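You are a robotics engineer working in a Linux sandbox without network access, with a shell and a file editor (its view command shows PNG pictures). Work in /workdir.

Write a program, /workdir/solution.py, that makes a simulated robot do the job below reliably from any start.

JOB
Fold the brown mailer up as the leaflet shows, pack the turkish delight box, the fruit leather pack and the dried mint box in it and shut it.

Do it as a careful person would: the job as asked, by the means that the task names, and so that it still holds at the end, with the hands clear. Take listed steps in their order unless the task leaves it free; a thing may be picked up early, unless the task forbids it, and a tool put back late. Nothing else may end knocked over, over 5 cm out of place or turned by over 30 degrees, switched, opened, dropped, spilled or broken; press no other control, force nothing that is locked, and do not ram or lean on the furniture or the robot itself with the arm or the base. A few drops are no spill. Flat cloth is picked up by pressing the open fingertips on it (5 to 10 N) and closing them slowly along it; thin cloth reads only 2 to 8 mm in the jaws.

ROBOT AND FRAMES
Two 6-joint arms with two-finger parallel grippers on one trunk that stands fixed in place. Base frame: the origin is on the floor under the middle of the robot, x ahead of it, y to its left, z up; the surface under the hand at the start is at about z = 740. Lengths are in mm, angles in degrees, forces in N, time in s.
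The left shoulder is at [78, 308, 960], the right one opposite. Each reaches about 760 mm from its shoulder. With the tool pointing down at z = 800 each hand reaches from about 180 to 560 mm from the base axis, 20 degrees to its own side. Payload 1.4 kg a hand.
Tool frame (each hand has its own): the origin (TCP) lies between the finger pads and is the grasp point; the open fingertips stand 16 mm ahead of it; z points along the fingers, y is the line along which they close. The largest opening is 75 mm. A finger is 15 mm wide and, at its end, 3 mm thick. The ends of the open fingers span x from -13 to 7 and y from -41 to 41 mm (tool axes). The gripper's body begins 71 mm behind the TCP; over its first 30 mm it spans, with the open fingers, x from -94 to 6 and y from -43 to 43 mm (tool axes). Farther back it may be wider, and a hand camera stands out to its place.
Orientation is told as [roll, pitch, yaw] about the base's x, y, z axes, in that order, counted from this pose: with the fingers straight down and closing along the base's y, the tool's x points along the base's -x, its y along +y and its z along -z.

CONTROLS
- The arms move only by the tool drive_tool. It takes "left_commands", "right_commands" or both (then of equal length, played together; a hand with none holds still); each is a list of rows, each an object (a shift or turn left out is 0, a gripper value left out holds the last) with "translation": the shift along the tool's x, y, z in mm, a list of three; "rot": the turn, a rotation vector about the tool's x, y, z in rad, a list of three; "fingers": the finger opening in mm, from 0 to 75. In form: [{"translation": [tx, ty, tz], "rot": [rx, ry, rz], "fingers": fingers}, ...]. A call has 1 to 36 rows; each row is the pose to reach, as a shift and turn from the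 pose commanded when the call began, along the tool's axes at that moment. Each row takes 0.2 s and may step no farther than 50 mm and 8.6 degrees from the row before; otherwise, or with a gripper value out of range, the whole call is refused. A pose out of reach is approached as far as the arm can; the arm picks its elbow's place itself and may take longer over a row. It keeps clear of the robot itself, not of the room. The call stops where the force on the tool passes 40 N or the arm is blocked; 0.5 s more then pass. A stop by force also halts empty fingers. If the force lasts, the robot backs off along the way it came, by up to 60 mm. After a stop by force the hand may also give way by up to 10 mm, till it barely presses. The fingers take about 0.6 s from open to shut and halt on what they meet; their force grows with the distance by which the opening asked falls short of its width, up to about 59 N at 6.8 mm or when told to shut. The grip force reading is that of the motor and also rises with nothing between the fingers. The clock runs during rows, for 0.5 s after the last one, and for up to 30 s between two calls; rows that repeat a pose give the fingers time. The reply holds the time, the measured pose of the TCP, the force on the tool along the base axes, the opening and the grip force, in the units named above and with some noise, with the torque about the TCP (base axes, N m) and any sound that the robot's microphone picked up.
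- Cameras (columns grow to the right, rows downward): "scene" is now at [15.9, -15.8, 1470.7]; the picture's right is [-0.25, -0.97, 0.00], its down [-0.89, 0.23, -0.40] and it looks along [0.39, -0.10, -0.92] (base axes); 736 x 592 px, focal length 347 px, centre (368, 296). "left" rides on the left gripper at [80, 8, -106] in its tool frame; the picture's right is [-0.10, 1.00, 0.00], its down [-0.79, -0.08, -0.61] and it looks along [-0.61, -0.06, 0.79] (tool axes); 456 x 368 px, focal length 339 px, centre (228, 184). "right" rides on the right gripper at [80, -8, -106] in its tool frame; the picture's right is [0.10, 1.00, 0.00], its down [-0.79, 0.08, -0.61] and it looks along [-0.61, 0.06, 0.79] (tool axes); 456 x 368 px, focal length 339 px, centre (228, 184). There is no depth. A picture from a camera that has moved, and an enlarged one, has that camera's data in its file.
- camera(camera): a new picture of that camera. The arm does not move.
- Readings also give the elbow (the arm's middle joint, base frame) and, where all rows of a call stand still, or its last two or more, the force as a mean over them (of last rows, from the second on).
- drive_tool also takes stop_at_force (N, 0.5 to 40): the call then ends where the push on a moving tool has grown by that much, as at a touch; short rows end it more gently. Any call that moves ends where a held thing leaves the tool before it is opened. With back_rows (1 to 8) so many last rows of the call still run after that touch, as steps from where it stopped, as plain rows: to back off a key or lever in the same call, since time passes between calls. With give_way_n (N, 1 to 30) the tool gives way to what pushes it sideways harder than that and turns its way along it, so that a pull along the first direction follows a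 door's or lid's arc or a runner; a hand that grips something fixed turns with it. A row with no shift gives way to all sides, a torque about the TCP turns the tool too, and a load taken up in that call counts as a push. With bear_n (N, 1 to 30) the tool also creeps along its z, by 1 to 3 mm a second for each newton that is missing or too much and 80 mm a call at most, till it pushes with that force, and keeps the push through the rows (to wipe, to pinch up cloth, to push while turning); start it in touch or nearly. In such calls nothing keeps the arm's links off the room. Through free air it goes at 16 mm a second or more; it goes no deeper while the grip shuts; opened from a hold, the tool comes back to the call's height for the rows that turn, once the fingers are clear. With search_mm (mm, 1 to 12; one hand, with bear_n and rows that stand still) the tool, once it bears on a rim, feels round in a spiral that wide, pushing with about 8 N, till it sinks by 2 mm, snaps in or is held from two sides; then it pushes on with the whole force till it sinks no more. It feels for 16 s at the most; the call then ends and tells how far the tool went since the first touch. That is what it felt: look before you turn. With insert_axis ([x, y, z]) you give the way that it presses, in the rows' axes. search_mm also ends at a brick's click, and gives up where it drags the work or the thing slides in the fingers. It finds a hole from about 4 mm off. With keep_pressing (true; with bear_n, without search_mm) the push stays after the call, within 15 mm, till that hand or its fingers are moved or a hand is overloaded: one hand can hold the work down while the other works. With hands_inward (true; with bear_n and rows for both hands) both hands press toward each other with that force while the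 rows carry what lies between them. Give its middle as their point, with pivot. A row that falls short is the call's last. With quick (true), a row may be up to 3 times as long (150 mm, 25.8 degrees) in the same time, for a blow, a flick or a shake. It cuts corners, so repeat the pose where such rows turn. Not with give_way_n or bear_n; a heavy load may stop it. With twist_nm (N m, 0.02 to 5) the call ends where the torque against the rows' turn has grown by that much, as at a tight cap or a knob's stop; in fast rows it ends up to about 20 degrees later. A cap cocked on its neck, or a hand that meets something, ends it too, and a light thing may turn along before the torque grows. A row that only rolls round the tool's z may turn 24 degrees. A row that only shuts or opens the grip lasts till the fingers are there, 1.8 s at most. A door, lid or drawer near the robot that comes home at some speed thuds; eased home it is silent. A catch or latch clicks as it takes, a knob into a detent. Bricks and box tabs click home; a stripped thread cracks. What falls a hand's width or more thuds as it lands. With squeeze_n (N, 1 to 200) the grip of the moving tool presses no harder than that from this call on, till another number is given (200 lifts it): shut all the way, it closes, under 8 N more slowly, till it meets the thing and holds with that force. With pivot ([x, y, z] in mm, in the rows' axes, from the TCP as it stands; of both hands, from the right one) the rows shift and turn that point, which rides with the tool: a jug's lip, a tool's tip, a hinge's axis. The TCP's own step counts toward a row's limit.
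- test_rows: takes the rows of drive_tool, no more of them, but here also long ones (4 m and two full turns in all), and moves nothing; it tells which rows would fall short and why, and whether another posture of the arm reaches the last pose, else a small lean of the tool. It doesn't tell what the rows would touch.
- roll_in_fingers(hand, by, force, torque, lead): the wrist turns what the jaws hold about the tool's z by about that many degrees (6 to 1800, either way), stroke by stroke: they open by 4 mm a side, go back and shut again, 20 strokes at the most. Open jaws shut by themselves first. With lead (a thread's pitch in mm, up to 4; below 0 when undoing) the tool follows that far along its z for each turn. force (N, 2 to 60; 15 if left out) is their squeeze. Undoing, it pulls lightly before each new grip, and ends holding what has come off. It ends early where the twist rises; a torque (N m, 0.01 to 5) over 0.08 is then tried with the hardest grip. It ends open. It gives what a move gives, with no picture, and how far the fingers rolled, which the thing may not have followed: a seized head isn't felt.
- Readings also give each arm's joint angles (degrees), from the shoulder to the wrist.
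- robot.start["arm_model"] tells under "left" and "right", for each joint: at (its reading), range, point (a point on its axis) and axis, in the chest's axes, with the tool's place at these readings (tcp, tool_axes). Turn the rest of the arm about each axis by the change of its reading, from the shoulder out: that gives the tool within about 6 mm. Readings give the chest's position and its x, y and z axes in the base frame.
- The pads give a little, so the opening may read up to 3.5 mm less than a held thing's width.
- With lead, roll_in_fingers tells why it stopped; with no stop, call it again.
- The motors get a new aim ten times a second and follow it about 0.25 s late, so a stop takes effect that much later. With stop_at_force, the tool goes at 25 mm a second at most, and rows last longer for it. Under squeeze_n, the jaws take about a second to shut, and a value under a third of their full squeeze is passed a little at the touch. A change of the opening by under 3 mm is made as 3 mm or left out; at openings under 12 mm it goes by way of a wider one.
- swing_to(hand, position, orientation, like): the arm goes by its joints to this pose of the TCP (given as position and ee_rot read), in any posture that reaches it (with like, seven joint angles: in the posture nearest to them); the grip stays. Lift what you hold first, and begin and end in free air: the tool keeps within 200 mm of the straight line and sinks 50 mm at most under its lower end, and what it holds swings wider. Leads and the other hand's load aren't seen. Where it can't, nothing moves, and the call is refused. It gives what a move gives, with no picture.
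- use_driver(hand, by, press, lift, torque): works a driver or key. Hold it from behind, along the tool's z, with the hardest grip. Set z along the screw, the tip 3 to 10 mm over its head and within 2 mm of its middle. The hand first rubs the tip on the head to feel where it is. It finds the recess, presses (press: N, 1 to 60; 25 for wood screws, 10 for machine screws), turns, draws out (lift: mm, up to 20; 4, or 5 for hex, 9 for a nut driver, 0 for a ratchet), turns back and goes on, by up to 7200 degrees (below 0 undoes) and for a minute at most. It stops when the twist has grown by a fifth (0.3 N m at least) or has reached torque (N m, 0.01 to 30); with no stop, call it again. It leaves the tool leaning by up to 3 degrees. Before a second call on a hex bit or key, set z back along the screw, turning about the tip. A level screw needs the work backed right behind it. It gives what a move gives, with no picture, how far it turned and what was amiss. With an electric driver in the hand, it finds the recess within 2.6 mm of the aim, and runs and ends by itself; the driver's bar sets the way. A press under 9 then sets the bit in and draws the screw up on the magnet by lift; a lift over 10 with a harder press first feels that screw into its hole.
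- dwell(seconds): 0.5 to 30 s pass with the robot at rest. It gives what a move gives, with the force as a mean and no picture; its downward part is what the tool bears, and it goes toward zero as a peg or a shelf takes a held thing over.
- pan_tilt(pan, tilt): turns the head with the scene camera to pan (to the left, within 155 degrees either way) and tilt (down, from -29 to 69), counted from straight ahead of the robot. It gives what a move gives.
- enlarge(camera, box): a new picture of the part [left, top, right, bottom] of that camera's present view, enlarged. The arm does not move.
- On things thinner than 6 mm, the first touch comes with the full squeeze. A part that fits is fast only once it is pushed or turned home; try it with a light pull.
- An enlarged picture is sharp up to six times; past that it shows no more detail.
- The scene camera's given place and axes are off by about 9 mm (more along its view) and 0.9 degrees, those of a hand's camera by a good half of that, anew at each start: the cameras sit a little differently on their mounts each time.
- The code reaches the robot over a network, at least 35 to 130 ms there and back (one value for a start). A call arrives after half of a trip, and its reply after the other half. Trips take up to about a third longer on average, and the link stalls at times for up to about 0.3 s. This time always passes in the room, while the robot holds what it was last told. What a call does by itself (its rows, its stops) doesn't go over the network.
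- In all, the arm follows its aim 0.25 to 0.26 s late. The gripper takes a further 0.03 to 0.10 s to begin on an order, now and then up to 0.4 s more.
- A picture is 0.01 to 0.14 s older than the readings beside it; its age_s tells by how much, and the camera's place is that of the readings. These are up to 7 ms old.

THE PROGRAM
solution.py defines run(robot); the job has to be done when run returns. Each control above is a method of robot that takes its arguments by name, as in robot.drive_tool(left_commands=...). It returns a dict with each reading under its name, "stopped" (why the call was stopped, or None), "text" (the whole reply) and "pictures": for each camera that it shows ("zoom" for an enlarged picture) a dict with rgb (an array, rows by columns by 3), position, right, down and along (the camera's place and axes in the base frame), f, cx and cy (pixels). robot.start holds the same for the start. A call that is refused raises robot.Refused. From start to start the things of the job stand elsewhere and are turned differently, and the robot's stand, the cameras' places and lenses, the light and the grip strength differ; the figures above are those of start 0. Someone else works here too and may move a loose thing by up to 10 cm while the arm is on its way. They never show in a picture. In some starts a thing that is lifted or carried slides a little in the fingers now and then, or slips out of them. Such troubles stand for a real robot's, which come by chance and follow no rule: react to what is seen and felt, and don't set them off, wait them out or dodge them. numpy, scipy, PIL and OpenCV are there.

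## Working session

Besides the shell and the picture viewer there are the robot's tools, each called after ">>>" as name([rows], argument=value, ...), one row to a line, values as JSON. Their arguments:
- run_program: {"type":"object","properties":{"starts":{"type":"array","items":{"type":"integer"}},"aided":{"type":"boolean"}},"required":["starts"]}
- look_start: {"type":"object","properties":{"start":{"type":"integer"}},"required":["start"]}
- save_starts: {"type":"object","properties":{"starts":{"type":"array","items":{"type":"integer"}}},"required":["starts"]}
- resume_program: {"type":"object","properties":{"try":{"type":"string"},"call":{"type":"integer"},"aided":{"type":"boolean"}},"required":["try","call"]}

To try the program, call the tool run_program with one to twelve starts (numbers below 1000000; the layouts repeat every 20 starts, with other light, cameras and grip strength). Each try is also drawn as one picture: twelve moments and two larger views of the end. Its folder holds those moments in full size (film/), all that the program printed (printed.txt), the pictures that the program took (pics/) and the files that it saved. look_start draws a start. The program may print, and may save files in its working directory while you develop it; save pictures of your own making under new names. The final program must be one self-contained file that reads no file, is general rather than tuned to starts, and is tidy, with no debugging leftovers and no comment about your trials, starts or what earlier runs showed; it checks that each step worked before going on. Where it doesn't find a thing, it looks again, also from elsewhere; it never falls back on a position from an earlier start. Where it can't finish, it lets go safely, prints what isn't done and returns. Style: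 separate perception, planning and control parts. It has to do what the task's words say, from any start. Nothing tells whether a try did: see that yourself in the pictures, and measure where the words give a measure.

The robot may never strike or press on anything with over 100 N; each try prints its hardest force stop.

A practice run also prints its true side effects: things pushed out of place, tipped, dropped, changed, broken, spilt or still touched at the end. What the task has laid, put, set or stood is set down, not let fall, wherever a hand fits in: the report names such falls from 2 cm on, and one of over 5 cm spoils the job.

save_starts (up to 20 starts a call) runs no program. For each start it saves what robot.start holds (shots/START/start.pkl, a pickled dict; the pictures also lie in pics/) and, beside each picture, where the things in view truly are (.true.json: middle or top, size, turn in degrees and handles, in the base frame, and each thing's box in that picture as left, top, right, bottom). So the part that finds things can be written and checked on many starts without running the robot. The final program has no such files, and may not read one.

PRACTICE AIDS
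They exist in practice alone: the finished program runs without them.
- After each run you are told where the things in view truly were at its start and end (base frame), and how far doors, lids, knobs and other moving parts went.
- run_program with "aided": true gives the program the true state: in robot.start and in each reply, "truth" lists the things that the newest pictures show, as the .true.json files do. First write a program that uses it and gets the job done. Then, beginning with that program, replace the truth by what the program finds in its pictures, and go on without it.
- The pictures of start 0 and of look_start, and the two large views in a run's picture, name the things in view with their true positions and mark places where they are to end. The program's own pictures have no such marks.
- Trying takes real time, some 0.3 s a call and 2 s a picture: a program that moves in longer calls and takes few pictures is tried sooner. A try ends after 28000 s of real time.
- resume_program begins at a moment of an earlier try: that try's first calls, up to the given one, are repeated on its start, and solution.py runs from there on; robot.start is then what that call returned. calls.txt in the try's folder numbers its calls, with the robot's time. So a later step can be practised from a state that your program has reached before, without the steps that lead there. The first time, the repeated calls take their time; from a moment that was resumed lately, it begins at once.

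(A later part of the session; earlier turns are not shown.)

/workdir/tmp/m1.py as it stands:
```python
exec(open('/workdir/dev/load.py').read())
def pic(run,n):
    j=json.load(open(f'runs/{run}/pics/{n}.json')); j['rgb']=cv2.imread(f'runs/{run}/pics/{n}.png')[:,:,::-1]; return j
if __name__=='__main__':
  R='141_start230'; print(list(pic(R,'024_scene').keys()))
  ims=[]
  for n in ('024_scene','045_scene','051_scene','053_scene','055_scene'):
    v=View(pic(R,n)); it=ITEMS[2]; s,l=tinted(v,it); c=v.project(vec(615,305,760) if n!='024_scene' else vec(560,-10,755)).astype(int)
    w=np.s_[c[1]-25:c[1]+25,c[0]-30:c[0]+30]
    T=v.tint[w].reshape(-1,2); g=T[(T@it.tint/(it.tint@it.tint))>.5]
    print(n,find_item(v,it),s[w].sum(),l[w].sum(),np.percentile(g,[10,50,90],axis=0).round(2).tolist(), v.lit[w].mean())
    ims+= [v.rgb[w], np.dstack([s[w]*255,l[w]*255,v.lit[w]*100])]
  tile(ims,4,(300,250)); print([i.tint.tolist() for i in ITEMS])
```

```bash
cd /workdir; sed -n 183,342p src/e_planning.py; sed -n 1,114p src/f_job.py; sed -n 222,420p src/f_job.py
```

```text
def footprint(box):
    return [box.on(name, panel.outline) for name, panel in PANELS.items()]


def room_for(table, box):
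    """How far the flat blank stays from what stands on the table."""
    return table.free(box.at(0, 0, 0) + RIM_POINT @ box.axes.T)


def work_places(table):
    """Where the mailer is to lie while its front wall, its ears, its sides and its lid are folded.

    It is flat for the first two, and has to leave room for the items beside it."""
    def best(poses, front, flat):
        def merit(box):
            support = table.inside([box.at(u, front, 0) for u in (-70, 70)])
            beside = table.inside(box.at(-300, 160, 0))
            return min(15, support) + flat * (min(12, room_for(table, box)) + np.clip(beside, 6, 40) / 2)
        return max((Mailer(*pose) for pose in poses), key=merit)
    return Places(best(FRONT_POSES, -130, True), best(EAR_POSES, -57, True), best(SIDE_POSES, -57, False), Mailer(*LID_POSE))


def busy_area(table, blank, places):
    """For each cell of the table, how far it lies from where the blank and the hands that fold it will be."""
    swept = drag_route(table, blank, places.front) + drag_route(table, places.front, places.ears)
    beside = [[box.at(u, v, 0) for u in (-side, side) for v in (-150, far)]
              for box, side, far in ((places.ears, 270, 120), (places.sides, 270, 85), (places.lid, 215, 110))]
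    return distance_to(covered([outline for box in swept for outline in footprint(box)] + beside))


def reachable(linkage, table, way, margin=6):
    points = hull(way)
    return linkage.margin(way.tip, way.rot) > margin and points[:, 0].min() > TRUNK + 36 and table.free(points) > 5


def without(poses, item):
    return {name: pose for name, pose in poses.items() if name != item.name}


def hand_for(pose):
    return 'left' if pose[1] > -100 else 'right'


def item_way(pose, lean, height=0., grip=75, down=0.):
    """The hand across an item, with its camera toward the item's yaw."""
    along = vec(cos(pose[2]), sin(pose[2]), 0)
    return Way(vec(*pose[:2], TABLE + height), tool_axes(sin(lean) * along - cos(lean) * UP, along), grip, -down * UP)


def clearance(box, way):
    """How far the open hand stays from the folded box and its standing lid."""
    corners = box.local(np.vstack([hull(way), way.tip + np.outer((-42, 42), way.rot[:, 1])]))
    points = ((2 * corners[:, None] + corners) / 3).reshape(-1, 3)
    solids = ((0, 0, 34), (95, 60, 34)), ((0, 62, 150), (138, 20, 90))
    return min(np.linalg.norm(np.maximum(0, np.abs(points - middle) - half), axis=1).min() for middle, half in solids)


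def item_grasp(linkage, table, pose, leans, box=None):
    """The pose and the least of these leans with which an item can be taken, beside the box if that stands; or None."""
    def is_free(way):
        return reachable(linkage, table, way) and (box is None or clearance(box, way) > 32)
    options = [(vec(*pose[:2], pose[2] + flip), lean) for flip in (0, 180) for lean in leans]
    options = [(abs(lean) - .2 * min(30, linkage.margin(*item_way(turned, lean)[:2])), turned, lean) for turned, lean in options
               if all(is_free(item_way(turned, lean, height)) for height in (0, 70))]
    return min(options, key=lambda option: option[0])[1:] if options else None


def finger_room(item, pose, others):
    """The free gap beside an item where the fingers come down."""
    side = vec(-sin(pose[2]), cos(pose[2]), 0)
    spots = vec(*pose[:2], 0) + np.array([d * side + a * cross(side, UP) for d in (-item.size[1] / 2, item.size[1] / 2) for a in (-22, 0, 22)])
    return min([100.] + [-inside(other[:4], spots).max() for other in others])


def resting_places(linkage, table, busy, others, item):
    """For each lean of the hand, a free place for an item out of the way of the folding, from which it is easy to take again.

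    others gives the poses of the other items by name. Those that are packed before this one keep room for the fingers."""
    s, options, places = SIDE[linkage.hand], [], {}
    blocks = [block(other, others[other.name]) for other in ITEMS if other.name in others]
    earlier = [other for other in itertools.takewhile(lambda other: other is not item, ITEMS) if other.name in others]
    for x, y, yaw in itertools.product(range(240, 700, 15), range(150, 540, 15), range(-90, 270, 30)):
        pose = vec(x, -s * y, -s * yaw)
        corners = block(item, pose)
        clear, edge = sample(busy, cells(corners)).min(), min(table.inside(corners) - 10, table.free(corners))
        if clear > 12 and edge > 5:
            options.append((min(clear, 55) + min(edge, 35) - .03 * np.hypot(x - 400, y - 380) - .02 * abs(yaw - 90), pose, corners))
    for spare, (_, pose, corners) in itertools.product((40, 18), sorted(options, key=lambda option: -option[0])):
        leans = [lean for lean in LEANS if lean not in places and all(reachable(linkage, table, item_way(pose, lean, height), 8) for height in (0, 70))]
        if (leans and not any(overlap(corners[:4], other[:4], spare / 3) for other in blocks) and finger_room(item, pose, blocks) > spare
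                and all(finger_room(other, others[other.name], [corners]) > spare for other in earlier)
                and item_grasp(linkage, table, pose, PACKING_LEANS)):
            places.update(dict.fromkeys(leans, pose))
    return places


def next_aside(linkages, table, busy, items, in_the_way):
    """Which item to put aside next, and its places: the one with the fewest, else the nearest, else one that makes room by moving."""
    def places_for(item, poses):
        return resting_places(linkages[hand_for(items[item.name])], table, busy, without(poses, item), item)

    def rank(option):
        item, places = option
        others = [block(other, items[other.name]) for other in ITEMS if other is not item]
        return 30 * len(places) + items[item.name][0] - 10 * min(25, finger_room(item, items[item.name], others))
    options, stuck = [(item, places_for(item, items)) for item in in_the_way], in_the_way[0]
    making_room = ((item, places_for(item, {**items, stuck.name: wanted})) for item in ITEMS if item is not stuck
                   for wanted in list(places_for(stuck, without(items, item)).values())[::4])
    for item, places in itertools.chain(sorted(options, key=rank), making_room):
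        if places:
            return item, places
    raise Failure('there is no room to put the %s aside' % stuck.name)


def pressing(linkage, place, down=0., drag=np.zeros(3)):
    """The shut fingers on a place, with the camera out to the side: leaned toward their own shoulder, but away from the trunk."""
    out = unit((place - linkage.shoulder) * (1, 1, 0))
    away = np.interp(place[0], (TRUNK + 60, TRUNK + 130), (.4, 0))
    return Way(place, tool_axes(.15 * out - vec(away, 0, 1), 2 * SIDE[linkage.hand] * cross(out, UP) - out), 0, drag - down * UP)


def pull_ways(linkage, table, item, pose, others, leans, box=None):
    """To draw an item with a fingertip on it to where it can be taken, keeping off the table's edge and the other things.

    Gives the ways to come near and to pull."""
    s, top, edge = SIDE[linkage.hand], vec(*pose[:2], TABLE + item.size[2]), min(20, table.inside(block(item, pose)) - 3)
    finger = pressing(linkage, top)
    if box is not None and clearance(box, finger) < 70:
        finger = Way(top, turn(box.axes[:, 0], 25) @ item_way((0, 0, -90 * s), -28).rot, 0)

    def way(shift, height=0., force=np.zeros(3)):
        return finger._replace(tip=top + shift + height * UP, force=force)

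    def is_free(shift):
        corners = block(item, pose + shift)
        return (table.inside(corners) > edge and table.free(corners) > min(10, table.free(block(item, pose)) - 3)
                and (box is None or clearance(box, way(shift)) > min(30, clearance(box, finger) - 3)))

    def merit(pull):
        route = [block(item, pose + share * pull) for share in (.4, .7, 1)]
        takes = sum(bool(item_grasp(linkage, table, pose + share * pull + twist * UP, leans, box)) for share, twist in ((.7, 0), (1, -15), (1, 15)))
        bumps = sum(overlap(corners[:4], other[:4], 0) for corners in route for other in others)
        return (100 * takes - 60 * bumps + min(40, table.inside(route[-1])) + min(25, finger_room(item, pose + pull, others))
                - .5 * np.linalg.norm(pull) - .4 * np.linalg.norm((top + pull)[:2] - (380, -200 * s)))
    pulls = [distance * vec(cos(heading), sin(heading), 0) for distance in (40, 70, 100, 130, 160) for heading in range(0, 360, 15)]
    pull = max((pull for pull in pulls if all(is_free(share * pull) for share in (.4, .8, 1.1))), key=merit, default=None)
    if pull is None:
        raise Failure('there is no room to take the %s' % item.name)
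    drag = [way(share * pull, 0, 1.5 * unit(pull) - 4 * UP) for share in (1 / 3, 2 / 3, 1)]
    return [way(pull, 70), way(10 * unit(pull), 40)], [way(0 * UP), way(0 * UP, 0, -4 * UP), *drag, way(pull, 70)]


def packing_way(box, hand, lean, place, grip=0, back=12):
    """The hand closing along v, and leaned back from the lid."""
    return box.way(place, turn(box.axes[:, 0], back) @ item_way((0, 0, box.yaw + 90 - 90 * SIDE[hand]), lean).rot, grip)


def drag_route(table, box, goal):


# =================================================================== the job

Step = namedtuple('Step', 'name action arguments panels', defaults=((), ()))


class Job:
    """The steps of the job. Each can start from whatever a failed try of it has left."""

    def __init__(self, robot):
        self.arms = Arms(robot)
        self.eyes = Eyes(robot, self.arms)
        self.box = self.table = self.places = self.anchor = None
        self.items, self.packed, self.stack_top, self.clicks_when_locked = {}, [], vec(0, 6), {}

    def steps(self):
        return [Step('find the things', self.survey),
                Step('put the things aside', self.clear_table),
                Step('slide the blank within reach', self.slide_blank),
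                Step('match the hands to the camera', self.calibrate),
                Step('fold the front wall', self.fold_front_wall, (), ['front wall']),
                *[Step('fold the %s %s' % (hand, ear), fold, [hand], ['front wall', hand + ' ' + ear])
                  for hand in HANDS for ear, fold in (('front ear', self.fold_front_ear), ('back ear', self.fold_back_ear))],
                Step('crease the right side', self.crease_side, ['right'], ['right outer wall', 'right inner wall']),
                Step('raise the back wall and lock the right side', self.lock_side, ['right']),
                Step('crease the left side', self.crease_side, ['left'], ['left outer wall', 'left inner wall']),
                Step('lock the left side', self.lock_side, ['left']),
                *[Step('pack the ' + item.name, self.pack, [item]) for item in ITEMS],
                *[Step('fold the %s wing' % hand, self.fold_wing, [hand], ['lid', hand + ' lid wing']) for hand in HANDS],
                Step('fold the tuck flap', self.fold_flap, ['right'], ['lid', 'tuck flap']),
                Step('shut the lid', self.shut_lid, ['right'], ['lid'])]

    def attempt(self, step):
        """Try a step up to five times, after a failure from how its panels are then seen to stand. Tell whether it got done."""
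        for again in range(5):
            try:
                if again and step.panels:
                    self.look(*step.panels, span=120)
                step.action(*step.arguments)
                return True
            except Exception as failure:
                print('Could not %s: %s.' % (step.name, failure))
                self.clear_hands()
        return False

    # ------------------------------------------------------------ basic moves

    def look(self, *panels, span=24, otherwise=()):
        """See where the mailer is, and how the named panels and a standing lid and its flap are bent."""
        spans = {'lid': 9, 'tuck flap': 12} if self.box.angle('back wall') > 70 else {}
        self.box = self.eyes.mailer(self.box, {**spans, **dict.fromkeys(panels, span)}, otherwise, loose=not self.anchor)
        return self.box

    def expect(self, name, low, high=180):
        if not low <= self.box.angle(name) <= high:
            raise Failure('the %s stands at %.0f degrees' % (name, self.box.angle(name)))

    def travel(self, hand, *ways, **options):
        """Through free air."""
        self.arms.move({hand: self.arms.swing(hand, *ways)}, rest=1, **options)
        self.arms.settle(hand)

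    def approach(self, hand, ways):
        """Go through ways(mailer) to just short of the mailer, and follow it if it has been moved meanwhile."""
        for _ in range(3):
            before = self.box
            self.travel(hand, *ways(before), squeeze_n=200)
            if self.anchor or self.look().distance(before) < 8:
                return
            self.withdraw(hand)
        raise Failure('the mailer does not keep its place')

    def withdraw(self, *hands):
        """Up and out to the side of the mailer, in front of its lid."""
        paths = {}
        for hand in hands:
            goal = self.arms.goal[hand]
            u, v, z = self.box.local(goal.tip)
            above = self.box.way((u, v, max(z, 125)), goal.rot)
            aside = self.box.way((SIDE[hand] * max(SIDE[hand] * u, 150), min(v, -20), max(z, 135)), goal.rot)
            paths[hand] = [above, aside] + self.arms.swing(hand, stand_by(self.box, hand), start=aside)
        self.arms.move(paths)

    def park(self, *hands):
        self.arms.move({hand: self.arms.swing(hand, parked(self.arms.linkage[hand])) for hand in hands})

    def release(self, hand, gap=26, off=None):
        tip, rot = self.arms.pose(hand)
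        away = tip + (-55 * rot[:, 2] if off is None else off)
        self.arms.move({hand: [Way(tip, rot, 0), Way(tip, rot, gap), Way(tip, rot, gap), Way(away, rot, gap)]}, step=15, squeeze_n=200)

    def let_go(self, hand):
        """Open the hand where it is, and take it up and out of the mailer."""
        tip, rot = self.arms.pose(hand)
        gap, back = min(75, self.arms.width(hand) + 22), tip - 30 * rot[:, 2] + 30 * UP
        if tip[2] < TABLE + 260:
            self.arms.move({hand: [Way(tip, rot, gap)]}, rest=2, squeeze_n=200)
            self.arms.move({hand: [Way(back, rot, gap), Way(vec(*back[:2], max(back[2], TABLE + 125)), rot, gap)]}, step=15)
            if self.box and self.box.angle('back wall') > 22 and abs(self.box.local(back)[0]) < 200:
                self.withdraw(hand)

    def clear_hands(self):
        """Take both hands away, the one that holds the mailer last."""
        hands, self.anchor = sorted(HANDS, key=lambda hand: hand == self.anchor), None
        for hand in hands:
            for _ in range(3):
                try:
                    self.let_go(hand)
                    self.park(hand)
                    break
                except Failure as failure:
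                    print('The %s hand is held up: %s.' % (hand, failure))

    # ------------------------------------------------------------ the things

    def others(self, item):
        return [block(other, self.items[other.name]) for other in ITEMS if other not in self.packed and other is not item]

    def take(self, hand, item, leans, box):
        """Grip an item that lies on the table, beside the box if that stands. Gives the item's pose and the hand's lean."""
        for again in range(6):
            if again:
                self.park(*HANDS)
                self.items[item.name] = self.eyes.item(item)
            for _ in range(4):
                plan = item_grasp(self.arms.linkage[hand], self.table, self.items[item.name], leans, box)
                if plan is None:
                    near, pull = pull_ways(self.arms.linkage[hand], self.table, item, self.items[item.name], self.others(item), leans, box)
                    self.travel(hand, *near)
                    self.arms.move({hand: pull}, step=12)
                    break
                pose, lean = plan
                self.travel(hand, item_way(pose, lean, 60))
                seen = find_item(self.eyes.from_hand(hand), item)
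                if seen is None and again < 2:
                    break
                seen = pose if seen is None else vec(*seen[:2], pose[2] + wrapped(seen[2] - pose[2], 180))
                self.items[item.name] = seen
                if np.abs(seen - pose).max() < 12:
                    if self.grip(hand, item, seen, lean):
                        return seen, lean
                    break
        raise Failure('the %s cannot be taken' % item.name)

    def grip(self, hand, item, pose, lean):
        width = item.size[1]
        gap = np.clip(width + 2 * (finger_room(item, pose, self.others(item)) - 9), width + 12, 75)
        self.arms.move({hand: [item_way(pose, lean, 40, gap), item_way(pose, lean, 1, gap), item_way(pose, lean, 1, gap, 4)]}, step=12, rest=1)
        height = self.arms.pose(hand)[0][2] - TABLE + 4
        self.arms.move({hand: [item_way(pose, lean, height, gap), item_way(pose, lean, height, 0)]}, rest=5, squeeze_n=12)
        if -6 < self.arms.width(hand) - width < 4:
            return True
        self.arms.move({hand: [item_way(pose, lean, height, 75), item_way(pose, lean, 80, 75)]}, step=20)
        return False

    def holds(self, hand, item):
        return self.arms.goal[hand].grip == 0 and self.arms.width(hand) > item.size[1] - 10

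    def check_held(self, hand, item):
        if not self.holds(hand, item):
            raise Failure('the %s has slipped out of the fingers' % item.name)

    def set_down(self, hand, item, way, via=()):
        """Lower a held item until it bears on what is below it, and let go."""
        self.check_held(hand, item)
        self.arms.move({hand: [*via, way._replace(tip=way.tip + 15 * UP)]}, step=18, resume=False)
        self.check_held(hand, item)
        self.arms.move({hand: [way, way._replace(force=-3 * UP)]}, step=6, rest=1)
        gap = self.arms.width(hand) + 9
        way = way._replace(tip=vec(*way.tip[:2], self.arms.pose(hand)[0][2]), grip=gap)
        self.arms.move({hand: [way]}, rest=2)
        self.arms.move({hand: [way._replace(tip=way.tip - 40 * way.rot[:, 2])]}, step=15)

    @contextmanager
    def holding(self, hand, item, leans, box=None):
        """Lift an item, and give the hand's lean. If what follows fails while it is still in the fingers, put it back."""
        pose, lean = self.take(hand, item, leans, box)
        try:
            self.arms.move({hand: [item_way(pose, lean, 55, 0)]}, step=20)
            self.check_held(hand, item)
            yield lean
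        except Failure:
            if self.holds(hand, item):
                tip, rot = self.arms.pose(hand)
                self.travel(hand, Way(vec(*tip[:2], TABLE + 100), rot, 0), item_way(pose, lean, 100, 0))
                self.set_down(hand, item, item_way(pose, lean, 4, 0))
            raise

    def survey(self):
        self.park(*HANDS)
        self.box = self.eyes.level_head(self.eyes.blank())
        self.items = {item.name: self.eyes.item(item) for item in ITEMS}
        view = self.eyes.head
        self.table = Table(view, footprint(self.box) + [view.at_height(view.project(corners), TABLE) for corners in self.others(None)])
        self.places = work_places(self.table)

    def clear_table(self):
        """Move the items that lie where the blank will be folded."""
        busy, moved = busy_area(self.table, self.box, self.places), []
        for _ in range(2 * len(ITEMS) + 1):
            self.items = {item.name: self.eyes.item(item) for item in ITEMS}
            in_the_way = [item for item in ITEMS if sample(busy, cells(block(item, self.items[item.name]))).min() < (0 if item.name in moved else 15) + 1]
            if not in_the_way:
                return
            item, places = next_aside(self.arms.linkage, self.table, busy, self.items, in_the_way)
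            hand = hand_for(self.items[item.name])
            with self.holding(hand, item, places) as lean:
                self.travel(hand, item_way(places[lean], lean, 55, 0))
                self.set_down(hand, item, item_way(places[lean], lean, 4, 0))
            self.arms.move({hand: [item_way(places[lean], lean, 90, None)]})
            self.park(hand)
            moved.append(item.name)
        raise Failure('some things are still in the way')

    def pack(self, item):
        """Lay an item into the box, on top of those before it. One that has fallen, or lies where a wing has to go, is put right."""
        hand, floor, laid = hand_for(self.items[item.name]), CARD + sum(other.size[2] for other in self.packed), False
        s = SIDE[hand]
        place = vec(*np.clip((self.stack_top + (-8 * s, 6)) / 2, (-12, -4), 12), floor)
        self.unhold()
        for tries_left in range(5, -1, -1):
            if self.look().distance(self.places.lid) > 45:
                self.hold('right', self.places.lid)
                self.unhold()
            view = self.eyes.close_up(self.box.at(0, 10, 90), 250)
            share = share_inside(view, self.box, item)
            u, v = place_in_box(view, self.box, item, floor) if share > .05 else place[:2]
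            if share <= .05:
                self.lay_in(hand, item, place)
            elif tries_left > 1 and share_inside(view, self.box, item, 115) > share + .04:
                self.reseat(hand, item, vec(s * 58, 2, 38), place, 75, (8, -28))
            elif tries_left > 1 and share < .75 and abs(u) > 30:
                self.reseat(hand, item, vec(54 * np.sign(u), v - 4, 24), place, 70, (-28, 8) if s * u > 0 else (8, -28))
            elif not laid or tries_left > 1 and abs(u) + item.size[0] / 2 > 67:
                self.reseat(hand, item, vec(np.clip(u, -40, 40), v, floor), place, item.size[1] + 16, (-12, -12))
            else:
                self.packed.append(item)
                self.stack_top = vec(u, v)
                return
            laid = True
        raise Failure('the %s is not seen in the box' % item.name)

    def lay_in(self, hand, item, place):
        s = SIDE[hand]

        def way(u, v, z, grip=0):
            return packing_way(self.box, hand, lean, (u, v, z), grip)
        with self.holding(hand, item, PACKING_LEANS, self.box) as lean:
            x, y, yaw = self.items[item.name]
            self.travel(hand, item_way((min(x, 560), -s * max(abs(y), 260), yaw), lean, 70, 0), way(s * 240, -20, 94))
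            self.check_held(hand, item)
            if self.look().distance(self.places.lid) > 70:
                raise Failure('the mailer has been moved')
            self.travel(hand, way(s * 240, -20, 94), way(s * 165, place[1] - 3, 94))
            self.set_down(hand, item, way(*place + 9 * UP), [way(place[0] + s * 15, place[1] - 3, 94)])
        self.arms.move({hand: [way(place[0], -15, 115, None), way(s * 240, -20, 120, 75)]}, step=25)

    def reseat(self, hand, item, lying, place, gap, leans):
        """Take up an item where it has fallen, level it by going from one lean to another, and set it down in its place."""
        def way(at, height, grip=gap, lean=leans[0]):
            return packing_way(self.box, hand, lean, at + height * UP, grip, np.interp(at[2] + height, (13, 35), (7, 15)))
        lying = vec(lying[0], np.clip(lying[1], -8, 14), lying[2])
        beside, above = way(vec(SIDE[hand] * 240, -20, 0), 115), way(vec(lying[0], -12, 0), 115)
        self.travel(hand, beside)
        self.arms.move({hand: [above]}, rest=1)
        self.arms.settle(hand)
        self.arms.move({hand: [way(lying, 10)]}, step=10, rest=1)
        self.arms.move({hand: [way(lying, 10, 0)]}, rest=5, squeeze_n=12)
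        if self.holds(hand, item):
            over = vec(*place[:2], max(lying[2], place[2]))
            self.set_down(hand, item, way(place, 10, 0, leans[1]), [way(lying, 34, 0), way(over, 34, 0), way(over, 34, 0, leans[1])])
        else:
            self.arms.move({hand: [way(lying, 10)]}, rest=2)
        self.arms.move({hand: [above._replace(grip=None), beside]}, step=25)

    # ------------------------------------------------------------ the blank

    def slide_blank(self, tolerance=22):
        goal, linkage = self.places.front, self.arms.linkage
        for tries in range(6):
            self.box = self.box.put(self.eyes.blank().pose)
            if self.box.distance(goal) < tolerance + 2 * tries:
                return
            spots, route = drag_plan(linkage, self.table, self.box, goal)

            def ways(box, height, down=0.):
                return {hand: pressing(linkage[hand], box.at(*spot) + height * UP, down) for hand, spot in spots.items()}
            self.arms.move({hand: self.arms.swing(hand, way) for hand, way in ways(self.box, 50).items()})
            if self.box.distance(self.look()) < 20:
                self.arms.move({hand: [way, way._replace(force=-8 * UP)] for hand, way in ways(self.box, 0).items()}, step=12, rest=1)
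                self.arms.move({hand: [pressing(linkage[hand], b.at(*spot), 8, 3 * unit(b.at(*spot) - a.at(*spot)))
                                       for a, b in zip([self.box] + route, route)] for hand, spot in spots.items()}, step=12, rest=2)
                self.arms.catch_up(*spots)
                self.arms.move({hand: [pressing(linkage[hand], self.arms.pose(hand)[0] + height * UP) for height in (0, 70)] for hand in spots}, step=15)
            self.park(*spots)
        raise Failure('the blank does not follow the fingers')

    def calibrate(self):
        """Learn the arms' errors from how their cameras see the flat blank."""
        self.slide_blank(40)
        self.box = self.eyes.level_head(self.box)
        for hand in HANDS:
            self.eyes.sightings[hand].clear()
            for way in sighting_ways(self.arms.linkage[hand], self.table, self.box):
                self.travel(hand, way)
                self.arms.recalibrate(hand, self.eyes.sight_blank(hand, self.box))
            self.park(hand)
            if len(self.eyes.sightings[hand]) < 5:
                raise Failure('the %s camera does not see the blank well' % hand)
        if self.box.distance(self.look()) > 3:
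            raise Failure('the blank was moved meanwhile')
```

```bash
cd /workdir; cat dev/load.py; cat tmp/pull.py | head -30; head -50 runs/141_start230/calls.txt | cut -c1-200; python - <<'E'
exec(open('/workdir/tmp/m1.py').read().split("if __name__")[0])
R='141_start230'
ims=[pic(R,n)['rgb'] for n in ('024_scene','045_scene','051_scene','053_scene')]
import cv2, numpy as np
im=np.vstack([np.hstack(ims[:2]),np.hstack(ims[2:])])
cv2.imwrite('tmp/v.png',im[:,:,::-1])
E
```

```text
import glob,pickle,json,sys,time
for _f in sorted(glob.glob('/workdir/src/*.py')): exec(compile(open(_f).read(),_f,'exec'))
np.set_printoptions(precision=1, suppress=True, linewidth=200)
def tile(ims,cols,size=None,name='/workdir/tmp/a.png'):
    size=size or ims[0].shape[1::-1]
    ims=[cv2.resize(np.ascontiguousarray(i).astype(np.uint8),size,interpolation=cv2.INTER_AREA) for i in ims]; ims+=[ims[0]*0]*(-len(ims)%cols)
    cv2.imwrite(name,np.vstack([np.hstack(ims[i:i+cols]) for i in range(0,len(ims),cols)])[:,:,::-1])
def draw(view,box):
    im=view.rgb.astype(np.uint8).copy(); im[view.clear==0]//=2; o=Outline(view,box)
    for p,t,g in zip(o.pixels(view,box),o.on_table,o.groove): cv2.circle(im,(int(p[0]*8),int(p[1]*8)),10,(0,0,255) if g else (255,0,0) if t else (0,255,0),-1,cv2.LINE_AA,3)
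    return im
def shot(k):
    return pickle.load(open(f'/workdir/shots/{k}/start.pkl','rb')),{t['name']:t for t in json.load(open(f'/workdir/shots/{k}/pics/000_scene.true.json'))['things']}
exec(open('/workdir/dev/load.py').read())
rng=np.random.default_rng(1); L={h:Linkage(h) for h in HANDS}
def tab(p):
    a,b,_,_=pickle.load(open(p+'/table.pkl','rb')); t=Table.__new__(Table); t._inside,t._free=a-distance_to(a>6.01),b; return t
box=Mailer(380,0,-90)
def go(t,item,pose,others,box,leans):
    out=[]
    for n in range(4):
        h=hand_for(pose)
        if item_grasp(L[h],t,pose,leans,box): return n,out
        t0=time.time()
        try:
            near,pull=pull_ways(L[h],t,item,pose,others,leans,box)
            for w in near+pull: L[h].solve(w)
        except Failure as e: return -1,out+[str(e)]
        d=(pull[-1].tip-pull[0].tip)*(1,1,0); pose=pose+.9*d; out.append((d[:2].round(),round(t.inside(block(item,pose))),f'{time.time()-t0:.1f}s'))
    return 9,out
t=tab('runs/140_start210')
for p in [(560,310,90),(470,240,90),(455,215,90),(580,300,80)]:
    print(p,round(t.inside(block(ITEMS[1],vec(*p)))),go(t,ITEMS[1],vec(*p),[block(ITEMS[2],vec(623,329,30))],box,PACKING_LEANS))
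for s in (210,217):
    t=tab(f'runs/140_start{s}'); k=0; n=0
    while k<25:
        it=ITEMS[rng.integers(3)]; p=vec(rng.uniform(230,720),rng.uniform(130,560),rng.uniform(0,180)); c=block(it,p)
        if t.inside(c)<5 or t.free(c)<10 or overlap(c[:4],box.on('base',PANELS['base'].outline),10): continue
        n+=1; r=go(t,it,p,[],box,PACKING_LEANS)
        if r[0]: k+=1; print(s,p.round(),round(t.inside(c)),r)
    print('share',k/n)
import re
for p in sorted(glob.glob('runs/1[34]*/table.pkl')):
1 3.0 s drive_tool
2 4.2 s pan_tilt
3 4.3 s camera
4 6.6 s enlarge
5 7.4 s enlarge
6 8.9 s pan_tilt
7 9.1 s camera
8 10.4 s pan_tilt
9 10.6 s camera
10 11.9 s pan_tilt
11 12.0 s camera
12 13.3 s pan_tilt
13 13.5 s camera
14 14.8 s pan_tilt
15 14.9 s camera
16 16.2 s pan_tilt
17 16.4 s camera
18 30.3 s drive_tool
19 34.7 s drive_tool
20 39.6 s drive_tool
21 40.7 s pan_tilt
22 40.9 s camera
23 46.1 s drive_tool
24 46.3 s camera
25 48.9 s drive_tool
26 53.3 s drive_tool
27 54.5 s drive_tool
28 57.8 s drive_tool
29 58.6 s swing_to
30 59.9 s drive_tool
31 61.0 s drive_tool
32 62.8 s drive_tool
33 64.5 s drive_tool
34 65.7 s drive_tool
35 66.8 s drive_tool
36 71.1 s drive_tool
37 72.3 s pan_tilt
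38 72.4 s camera
39 73.7 s pan_tilt
40 73.9 s camera
41 75.2 s pan_tilt
42 75.3 s camera
43 77.0 s pan_tilt
44 77.1 s camera
45 79.2 s pan_tilt
46 79.4 s camera
47 81.0 s pan_tilt
48 81.2 s camera
49 82.7 s pan_tilt
50 82.8 s camera
```

View /workdir/tmp/v.png

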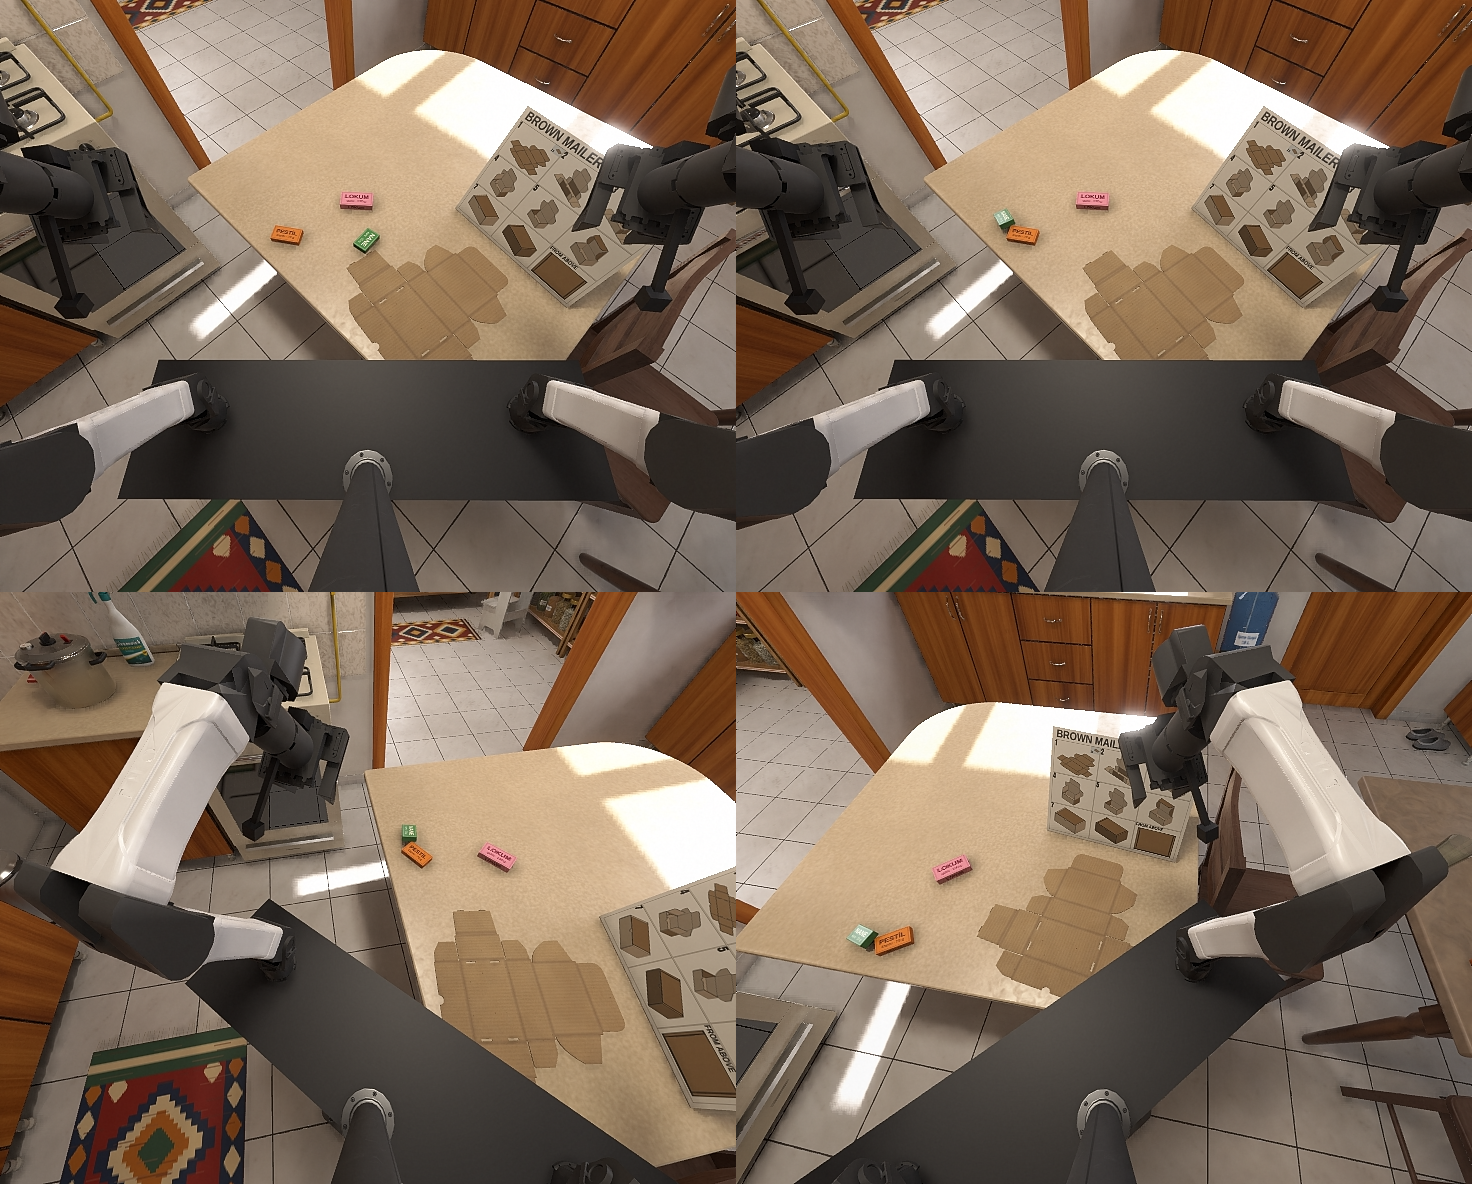

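```bash
cd /workdir; cat tmp/g2.py | head -60; echo ------; cat tmp/wp.py | head -30; echo -----; ls runs/*/table.pkl | tail -40 | tr '\n' ' '; grep -n "def overlap" -A14 src/a_geometry.py; sed -n 1,16p src/e_planning.py; cat dev/ed.py
```

```text
__name__='x'
exec(open('/workdir/dev/dry.py').read())
P=[(385,0,-90)]*4
A={'front wall':90,'back wall':90,**{h+e:90 for h in HANDS for e in (' front ear',' back ear')},**side_angles('right',90,90,90),**side_angles('left',90,90,90)}
job=make(P[0],P,A,fine=3)
seq=iter([0,1,1, 0,1,1,1,1, 1,1,1,1,1,1,1,1,1])
def share_inside(*a): return next(seq)
pl=iter([(2,5),(35,4),(3,3),(0,0),(0,0),(0,0),(0,0)])
def place_in_box(*a): return next(pl)
for it in ITEMS: print(it.name); job.pack(it); print(job.stack_top); show(job)
------
exec(open('/workdir/tmp/pull.py').read().split("box=Mailer")[0])
import re
for p in sorted(glob.glob('runs/1[1-4]*/table.pkl'),key=lambda p:int(p.split('start')[1][:-10])%20):
    d=p[:-10]; t=tab(d); line=[l for l in open(d+'/log.txt') if 'places' in l][0]
    old=np.array([float(x) for x in re.findall(r'-?\d+\.\d*',line)][:12]); P=work_places(t); new=np.concatenate([m.pose for m in P])
    print(d[5:],*[m.pose[:2].astype(int) for m in P[:3]],'sup',[round(t.inside([m.at(u,f,0) for u in (-70,70)])) for m,f in zip(P,(-130,-57,-57))],'room',[round(room_for(t,m)) for m in P[:2]],'DIFF %s'%old if np.abs(old-new).max()>.1 else '')
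-----
runs/114_start115/table.pkl runs/114_start116/table.pkl runs/114_start117/table.pkl runs/114_start119/table.pkl runs/129_start120/table.pkl runs/129_start121/table.pkl runs/129_start122/table.pkl runs/129_start125/table.pkl runs/129_start126/table.pkl runs/129_start127/table.pkl runs/129_start130/table.pkl runs/129_start131/table.pkl runs/129_start134/table.pkl runs/129_start137/table.pkl runs/129_start138/table.pkl runs/129_start143/table.pkl runs/133_start141/table.pkl runs/133_start144/table.pkl runs/133_start145/table.pkl runs/133_start146/table.pkl runs/133_start148/table.pkl runs/133_start149/table.pkl runs/133_start152/table.pkl runs/133_start153/table.pkl runs/133_start154/table.pkl runs/133_start155/table.pkl runs/133_start158/table.pkl runs/133_start163/table.pkl runs/140_start200/table.pkl runs/140_start202/table.pkl runs/140_start203/table.pkl runs/140_start204/table.pkl runs/140_start207/table.pkl runs/140_start210/table.pkl runs/140_start211/table.pkl runs/140_start212/table.pkl runs/140_start214/table.pkl runs/140_start216/table.pkl runs/140_start217/table.pkl runs/140_start219/table.pkl 84:def overlap(a, b, gap):
85-    """Whether two convex outlines come nearer to each other than a gap."""
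86-    return any(inside(one, np.vstack([other, (other + np.roll(other, 1, 0)) / 2, other.mean(0)])).max() > -gap for one, other in ((a, b), (b, a)))
87-
88-
89-Way = namedtuple('Way', 'tip rot grip force point', defaults=(None, None, (0, 0, 0), (0, 0, 0)))
90-Way.__doc__ = 'A pose of the tip, the opening, and the force that a point of the tool (counted from the tip) shall exert.'
91-


# ================================================================== planning

TRUNK = 150.                                            # the robot's own front
PARKED = vec(-15, -20, 95, 70, 90, 0)                   # joint angles that leave the head camera a free view
# Places of the mailer (x, y, yaw) that the arms can serve, the handiest first:
FRONT_POSES = (362, -80, -90), (362, 80, -90), (390, -100, -90), (425, -120, -90), (362, 150, -90)
EAR_POSES = (355, 0, -90), (372, 0, -90), (335, 0, -90), (372, -70, -90), (340, 90, -90), (320, -40, -92)
SIDE_POSES = (364, 0, -90), (376, 0, -90)
LID_POSE = 385, 0, -90
LEANS = range(-28, 25, 4)                               # of a hand that takes an item; the positive ones lower its body
PACKING_LEANS = range(-28, 9, 4)
Places = namedtuple('Places', 'front ears sides lid')


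def sub(f,a,b):
    f={'e':'src/e_planning.py','j':'src/f_job.py','c':'src/c_control.py','d':'src/d_perception.py','b':'src/b_mailer.py','a':'src/a_geometry.py','o':'dev/overlay.py'}.get(f,f); f='/workdir/'+f
    s=open(f).read(); assert s.count(a)==1,(f,a,s.count(a)); open(f,'w').write(s.replace(a,b))
def redef(f,name,new):
    """replace a function or method (to the next def/class at the same or lower indent)"""
    import re
    f='/workdir/'+{'e':'src/e_planning.py','j':'src/f_job.py','c':'src/c_control.py','d':'src/d_perception.py','b':'src/b_mailer.py','a':'src/a_geometry.py'}[f]
    L=open(f).read().split('\n'); ind=len(new)-len(new.lstrip(' ')) if new else None
    I=[i for i,l in enumerate(L) if re.match(r' *def '+name+r'\(',l) and (ind is None or len(l)-len(l.lstrip())==ind)]; assert len(I)==1,(name,I)
    i=I[0]; ind=len(L[i])-len(L[i].lstrip()); k=i+1
    while k<len(L) and (not L[k].strip() or len(L[k])-len(L[k].lstrip())>ind): k+=1
    if new:
        while not L[k-1].strip(): k-=1
    L[i:k]=new.rstrip('\n').split('\n') if new else []; open(f,'w').write('\n'.join(L))
```

```bash
cd /workdir; head -30 runs/140_start210/log.txt | cut -c1-260; cat shots/10/pics/000_scene.true.json | head -c 1500; ls shots | tr '\n' ' '
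```

```text
0 find the things t=0
  head [-0.9 -0.4  0. ] [0.  0.  5.6] frame [10.7  6.7  1.1] [ 305.7 -108.3 -142.9]
  places [ 425. -120.  -90.] [372. -70. -90.] [376.   0. -90.] [385.   0. -90.] [695.4  45.6  86. ] [561.3 246.2  77. ] [587.7 -26.9 144. ]
1 put the things aside t=11
2 slide the blank within reach t=147
  [80] slide_blank:1771 [ 293.8 -109.6 -137.9] t0 err [ 0.2 -0.7 -0.4] 
  [91] slide_blank:1771 [ 298.7 -107.5 -125.9] t0 err [ 0.6 -0.6 -0.8] 
  [102] slide_blank:1771 [ 300.7 -107.4 -117.9] t0 err [-0.  -0.7 -0.4] 
  [113] slide_blank:1771 [ 417.  -122.1  -95.9] t0 err [ 0.1 -2.  -0.9] 
3 match the hands to the camera t=262
  head [-0.7 -0.5  0. ] [0.  0.  3.2] frame [11.5 11.4  1. ] [ 431.5 -117.6  -93. ]
  [169] calibrate:1792 [ 431.5 -117.6  -93. ] t0 err [-0. -0. -0.] 
   left 9 [-1.6  1.  -0.2 -0.   0.  -3.3] [1.  3.3 2.6] [-0.  -0.6  0.2]
   right 9 [ 0.4 -0.7  1.   2.3  0.6  1.3] [25.6  9.5 -1.9] [-0.3  0.  -0.1]
4 fold the front wall t=366
  [175] lever_front_wall:1800<fold_front_wall:1866 [ 431.5 -117.6  -93. ] t0 err [ 0.  -0.1  0. ] 
  [188] lever_front_wall:1800<fold_front_wall:1867 [ 442.5 -117.4  -92. ] t0 err [-0.1  0.  -0.9] 
  [191] lever_front_wall:1800<fold_front_wall:1867 [ 442.5 -117.4  -92. ] t0 err [-0.1 -0.  -0.9] 
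  [205] pin:1558<lift_front_wall:1829 [ 445.5 -117.3  -93. ] t0 err [-0.  -0.2 -0. ] 
  [207] lift_front_wall:1830<fold_front_wall:1871 [ 445.5 -117.3  -93. ] t0 err [-0.1 -0.2 -0. ] 
  [235] fold_front_wall:1880 [360.6 -68.8 -89. ] t0 F=86? lfe=-6 rfe=-6 err [ 0.6 -0.3 -0.1] F+0 lfe-3 rfe+0
5 fold the left front ear t=535
  [238] pinch:1504<hold:1530 [360.6 -68.8 -89. ] t0 err [ 0.7 -0.4 -0.1] 
  [240] hold:1532<fold_front_ear:1885 [364.6 -68.7 -88. ] t0 err [ 0.3 -0.2 -0.7] 
  [248] fold_front_ear:1892 [364.6 -68.7 -88. ] t0 lfe=81 err [-0.1 -0.5 -0.9] lfe+0
6 fold the left back ear t=579
  [262] fold_back_ear:1904 [357.7 -71.8 -89. ] t0 lbe=68? err [ 0.9  0.  -0.4] lbe+0
7 fold the right front ear t=610
  [268] unhold:1551<hold:1529 [358.7 -71.8 -89. ] t0 F=85? err [ 0.8  0.1 -0.1] F+0
  [270] pinch:1504<hold:1530 [358.7 -71.8 -89. ] t0 err [ 0.8  0.1 -0.1] 
{"time_s": 0.0, "things": [{"name": "brown mailer", "centre": [295.0, -115.0, 741.0], "size": [186.0, 113.0, 3.0], "yaw": -144.0, "tilt": 0, "foot_top_z": [740.0, 743.0], "box": [394, 301, 492, 399]}, {"name": "turkish delight box", "centre": [684.0, 36.0, 751.0], "size": [100.0, 52.0, 22.0], "yaw": -93.0, "tilt": 0, "foot_top_z": [740.0, 762.0], "box": [361, 186, 402, 211]}, {"name": "brown mailer inside", "top": [297.0, -118.0, 743.0], "size": [142.0, 86.0], "yaw": -144.0}, {"name": "fruit leather pack", "centre": [555.0, 239.0, 749.0], "size": [85.0, 48.0, 18.0], "yaw": -101.0, "tilt": 0, "foot_top_z": [740.0, 758.0]}, {"name": "dried mint box", "centre": [571.0, -32.0, 749.0], "size": [70.0, 45.0, 18.0], "yaw": 142.0, "tilt": 0, "foot_top_z": [740.0, 758.0], "box": [391, 220, 423, 251]}, {"name": "brown mailer left front ear", "centre": [335.0, 24.0, 741.0], "handles": [[353.0, 33.0, 741.0]], "moves": "turns",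 "axis": [0.59, -0.8, 0.0], "pivot": [314.0, 11.0, 741.0], "now": -0.0, "shut_open": [90.0, 0.0], "box": [364, 310, 394, 341]}, {"name": "brown mailer back wall", "centre": [348.0, -186.0, 741.0], "moves": "turns", "axis": [-0.8, -0.59, 0.0], "pivot": [328.0, -160.0, 741.0], "now": -0.0, "shut_open": [90.0, 0.0], "box": [438, 288, 515, 369]}, {"name": "brown mailer right back ear", "centre": [254.0, -253.0, 741.0], "handles": [[237.0, -262.0, 741.0]], "moves": "turns", "axis": [-0.59, 0.8, 0.0], "pivot": [276.0, -240.0, 741.0], "now": 0.0, "shut_open": [90.0, 0.0], "0 1 10 100 101 102 103 104 105 106 107 108 109 11 110 111 112 113 114 115 116 117 118 119 12 13 14 15 16 17 18 19 2 3 4 5 6 7 8 9 
```

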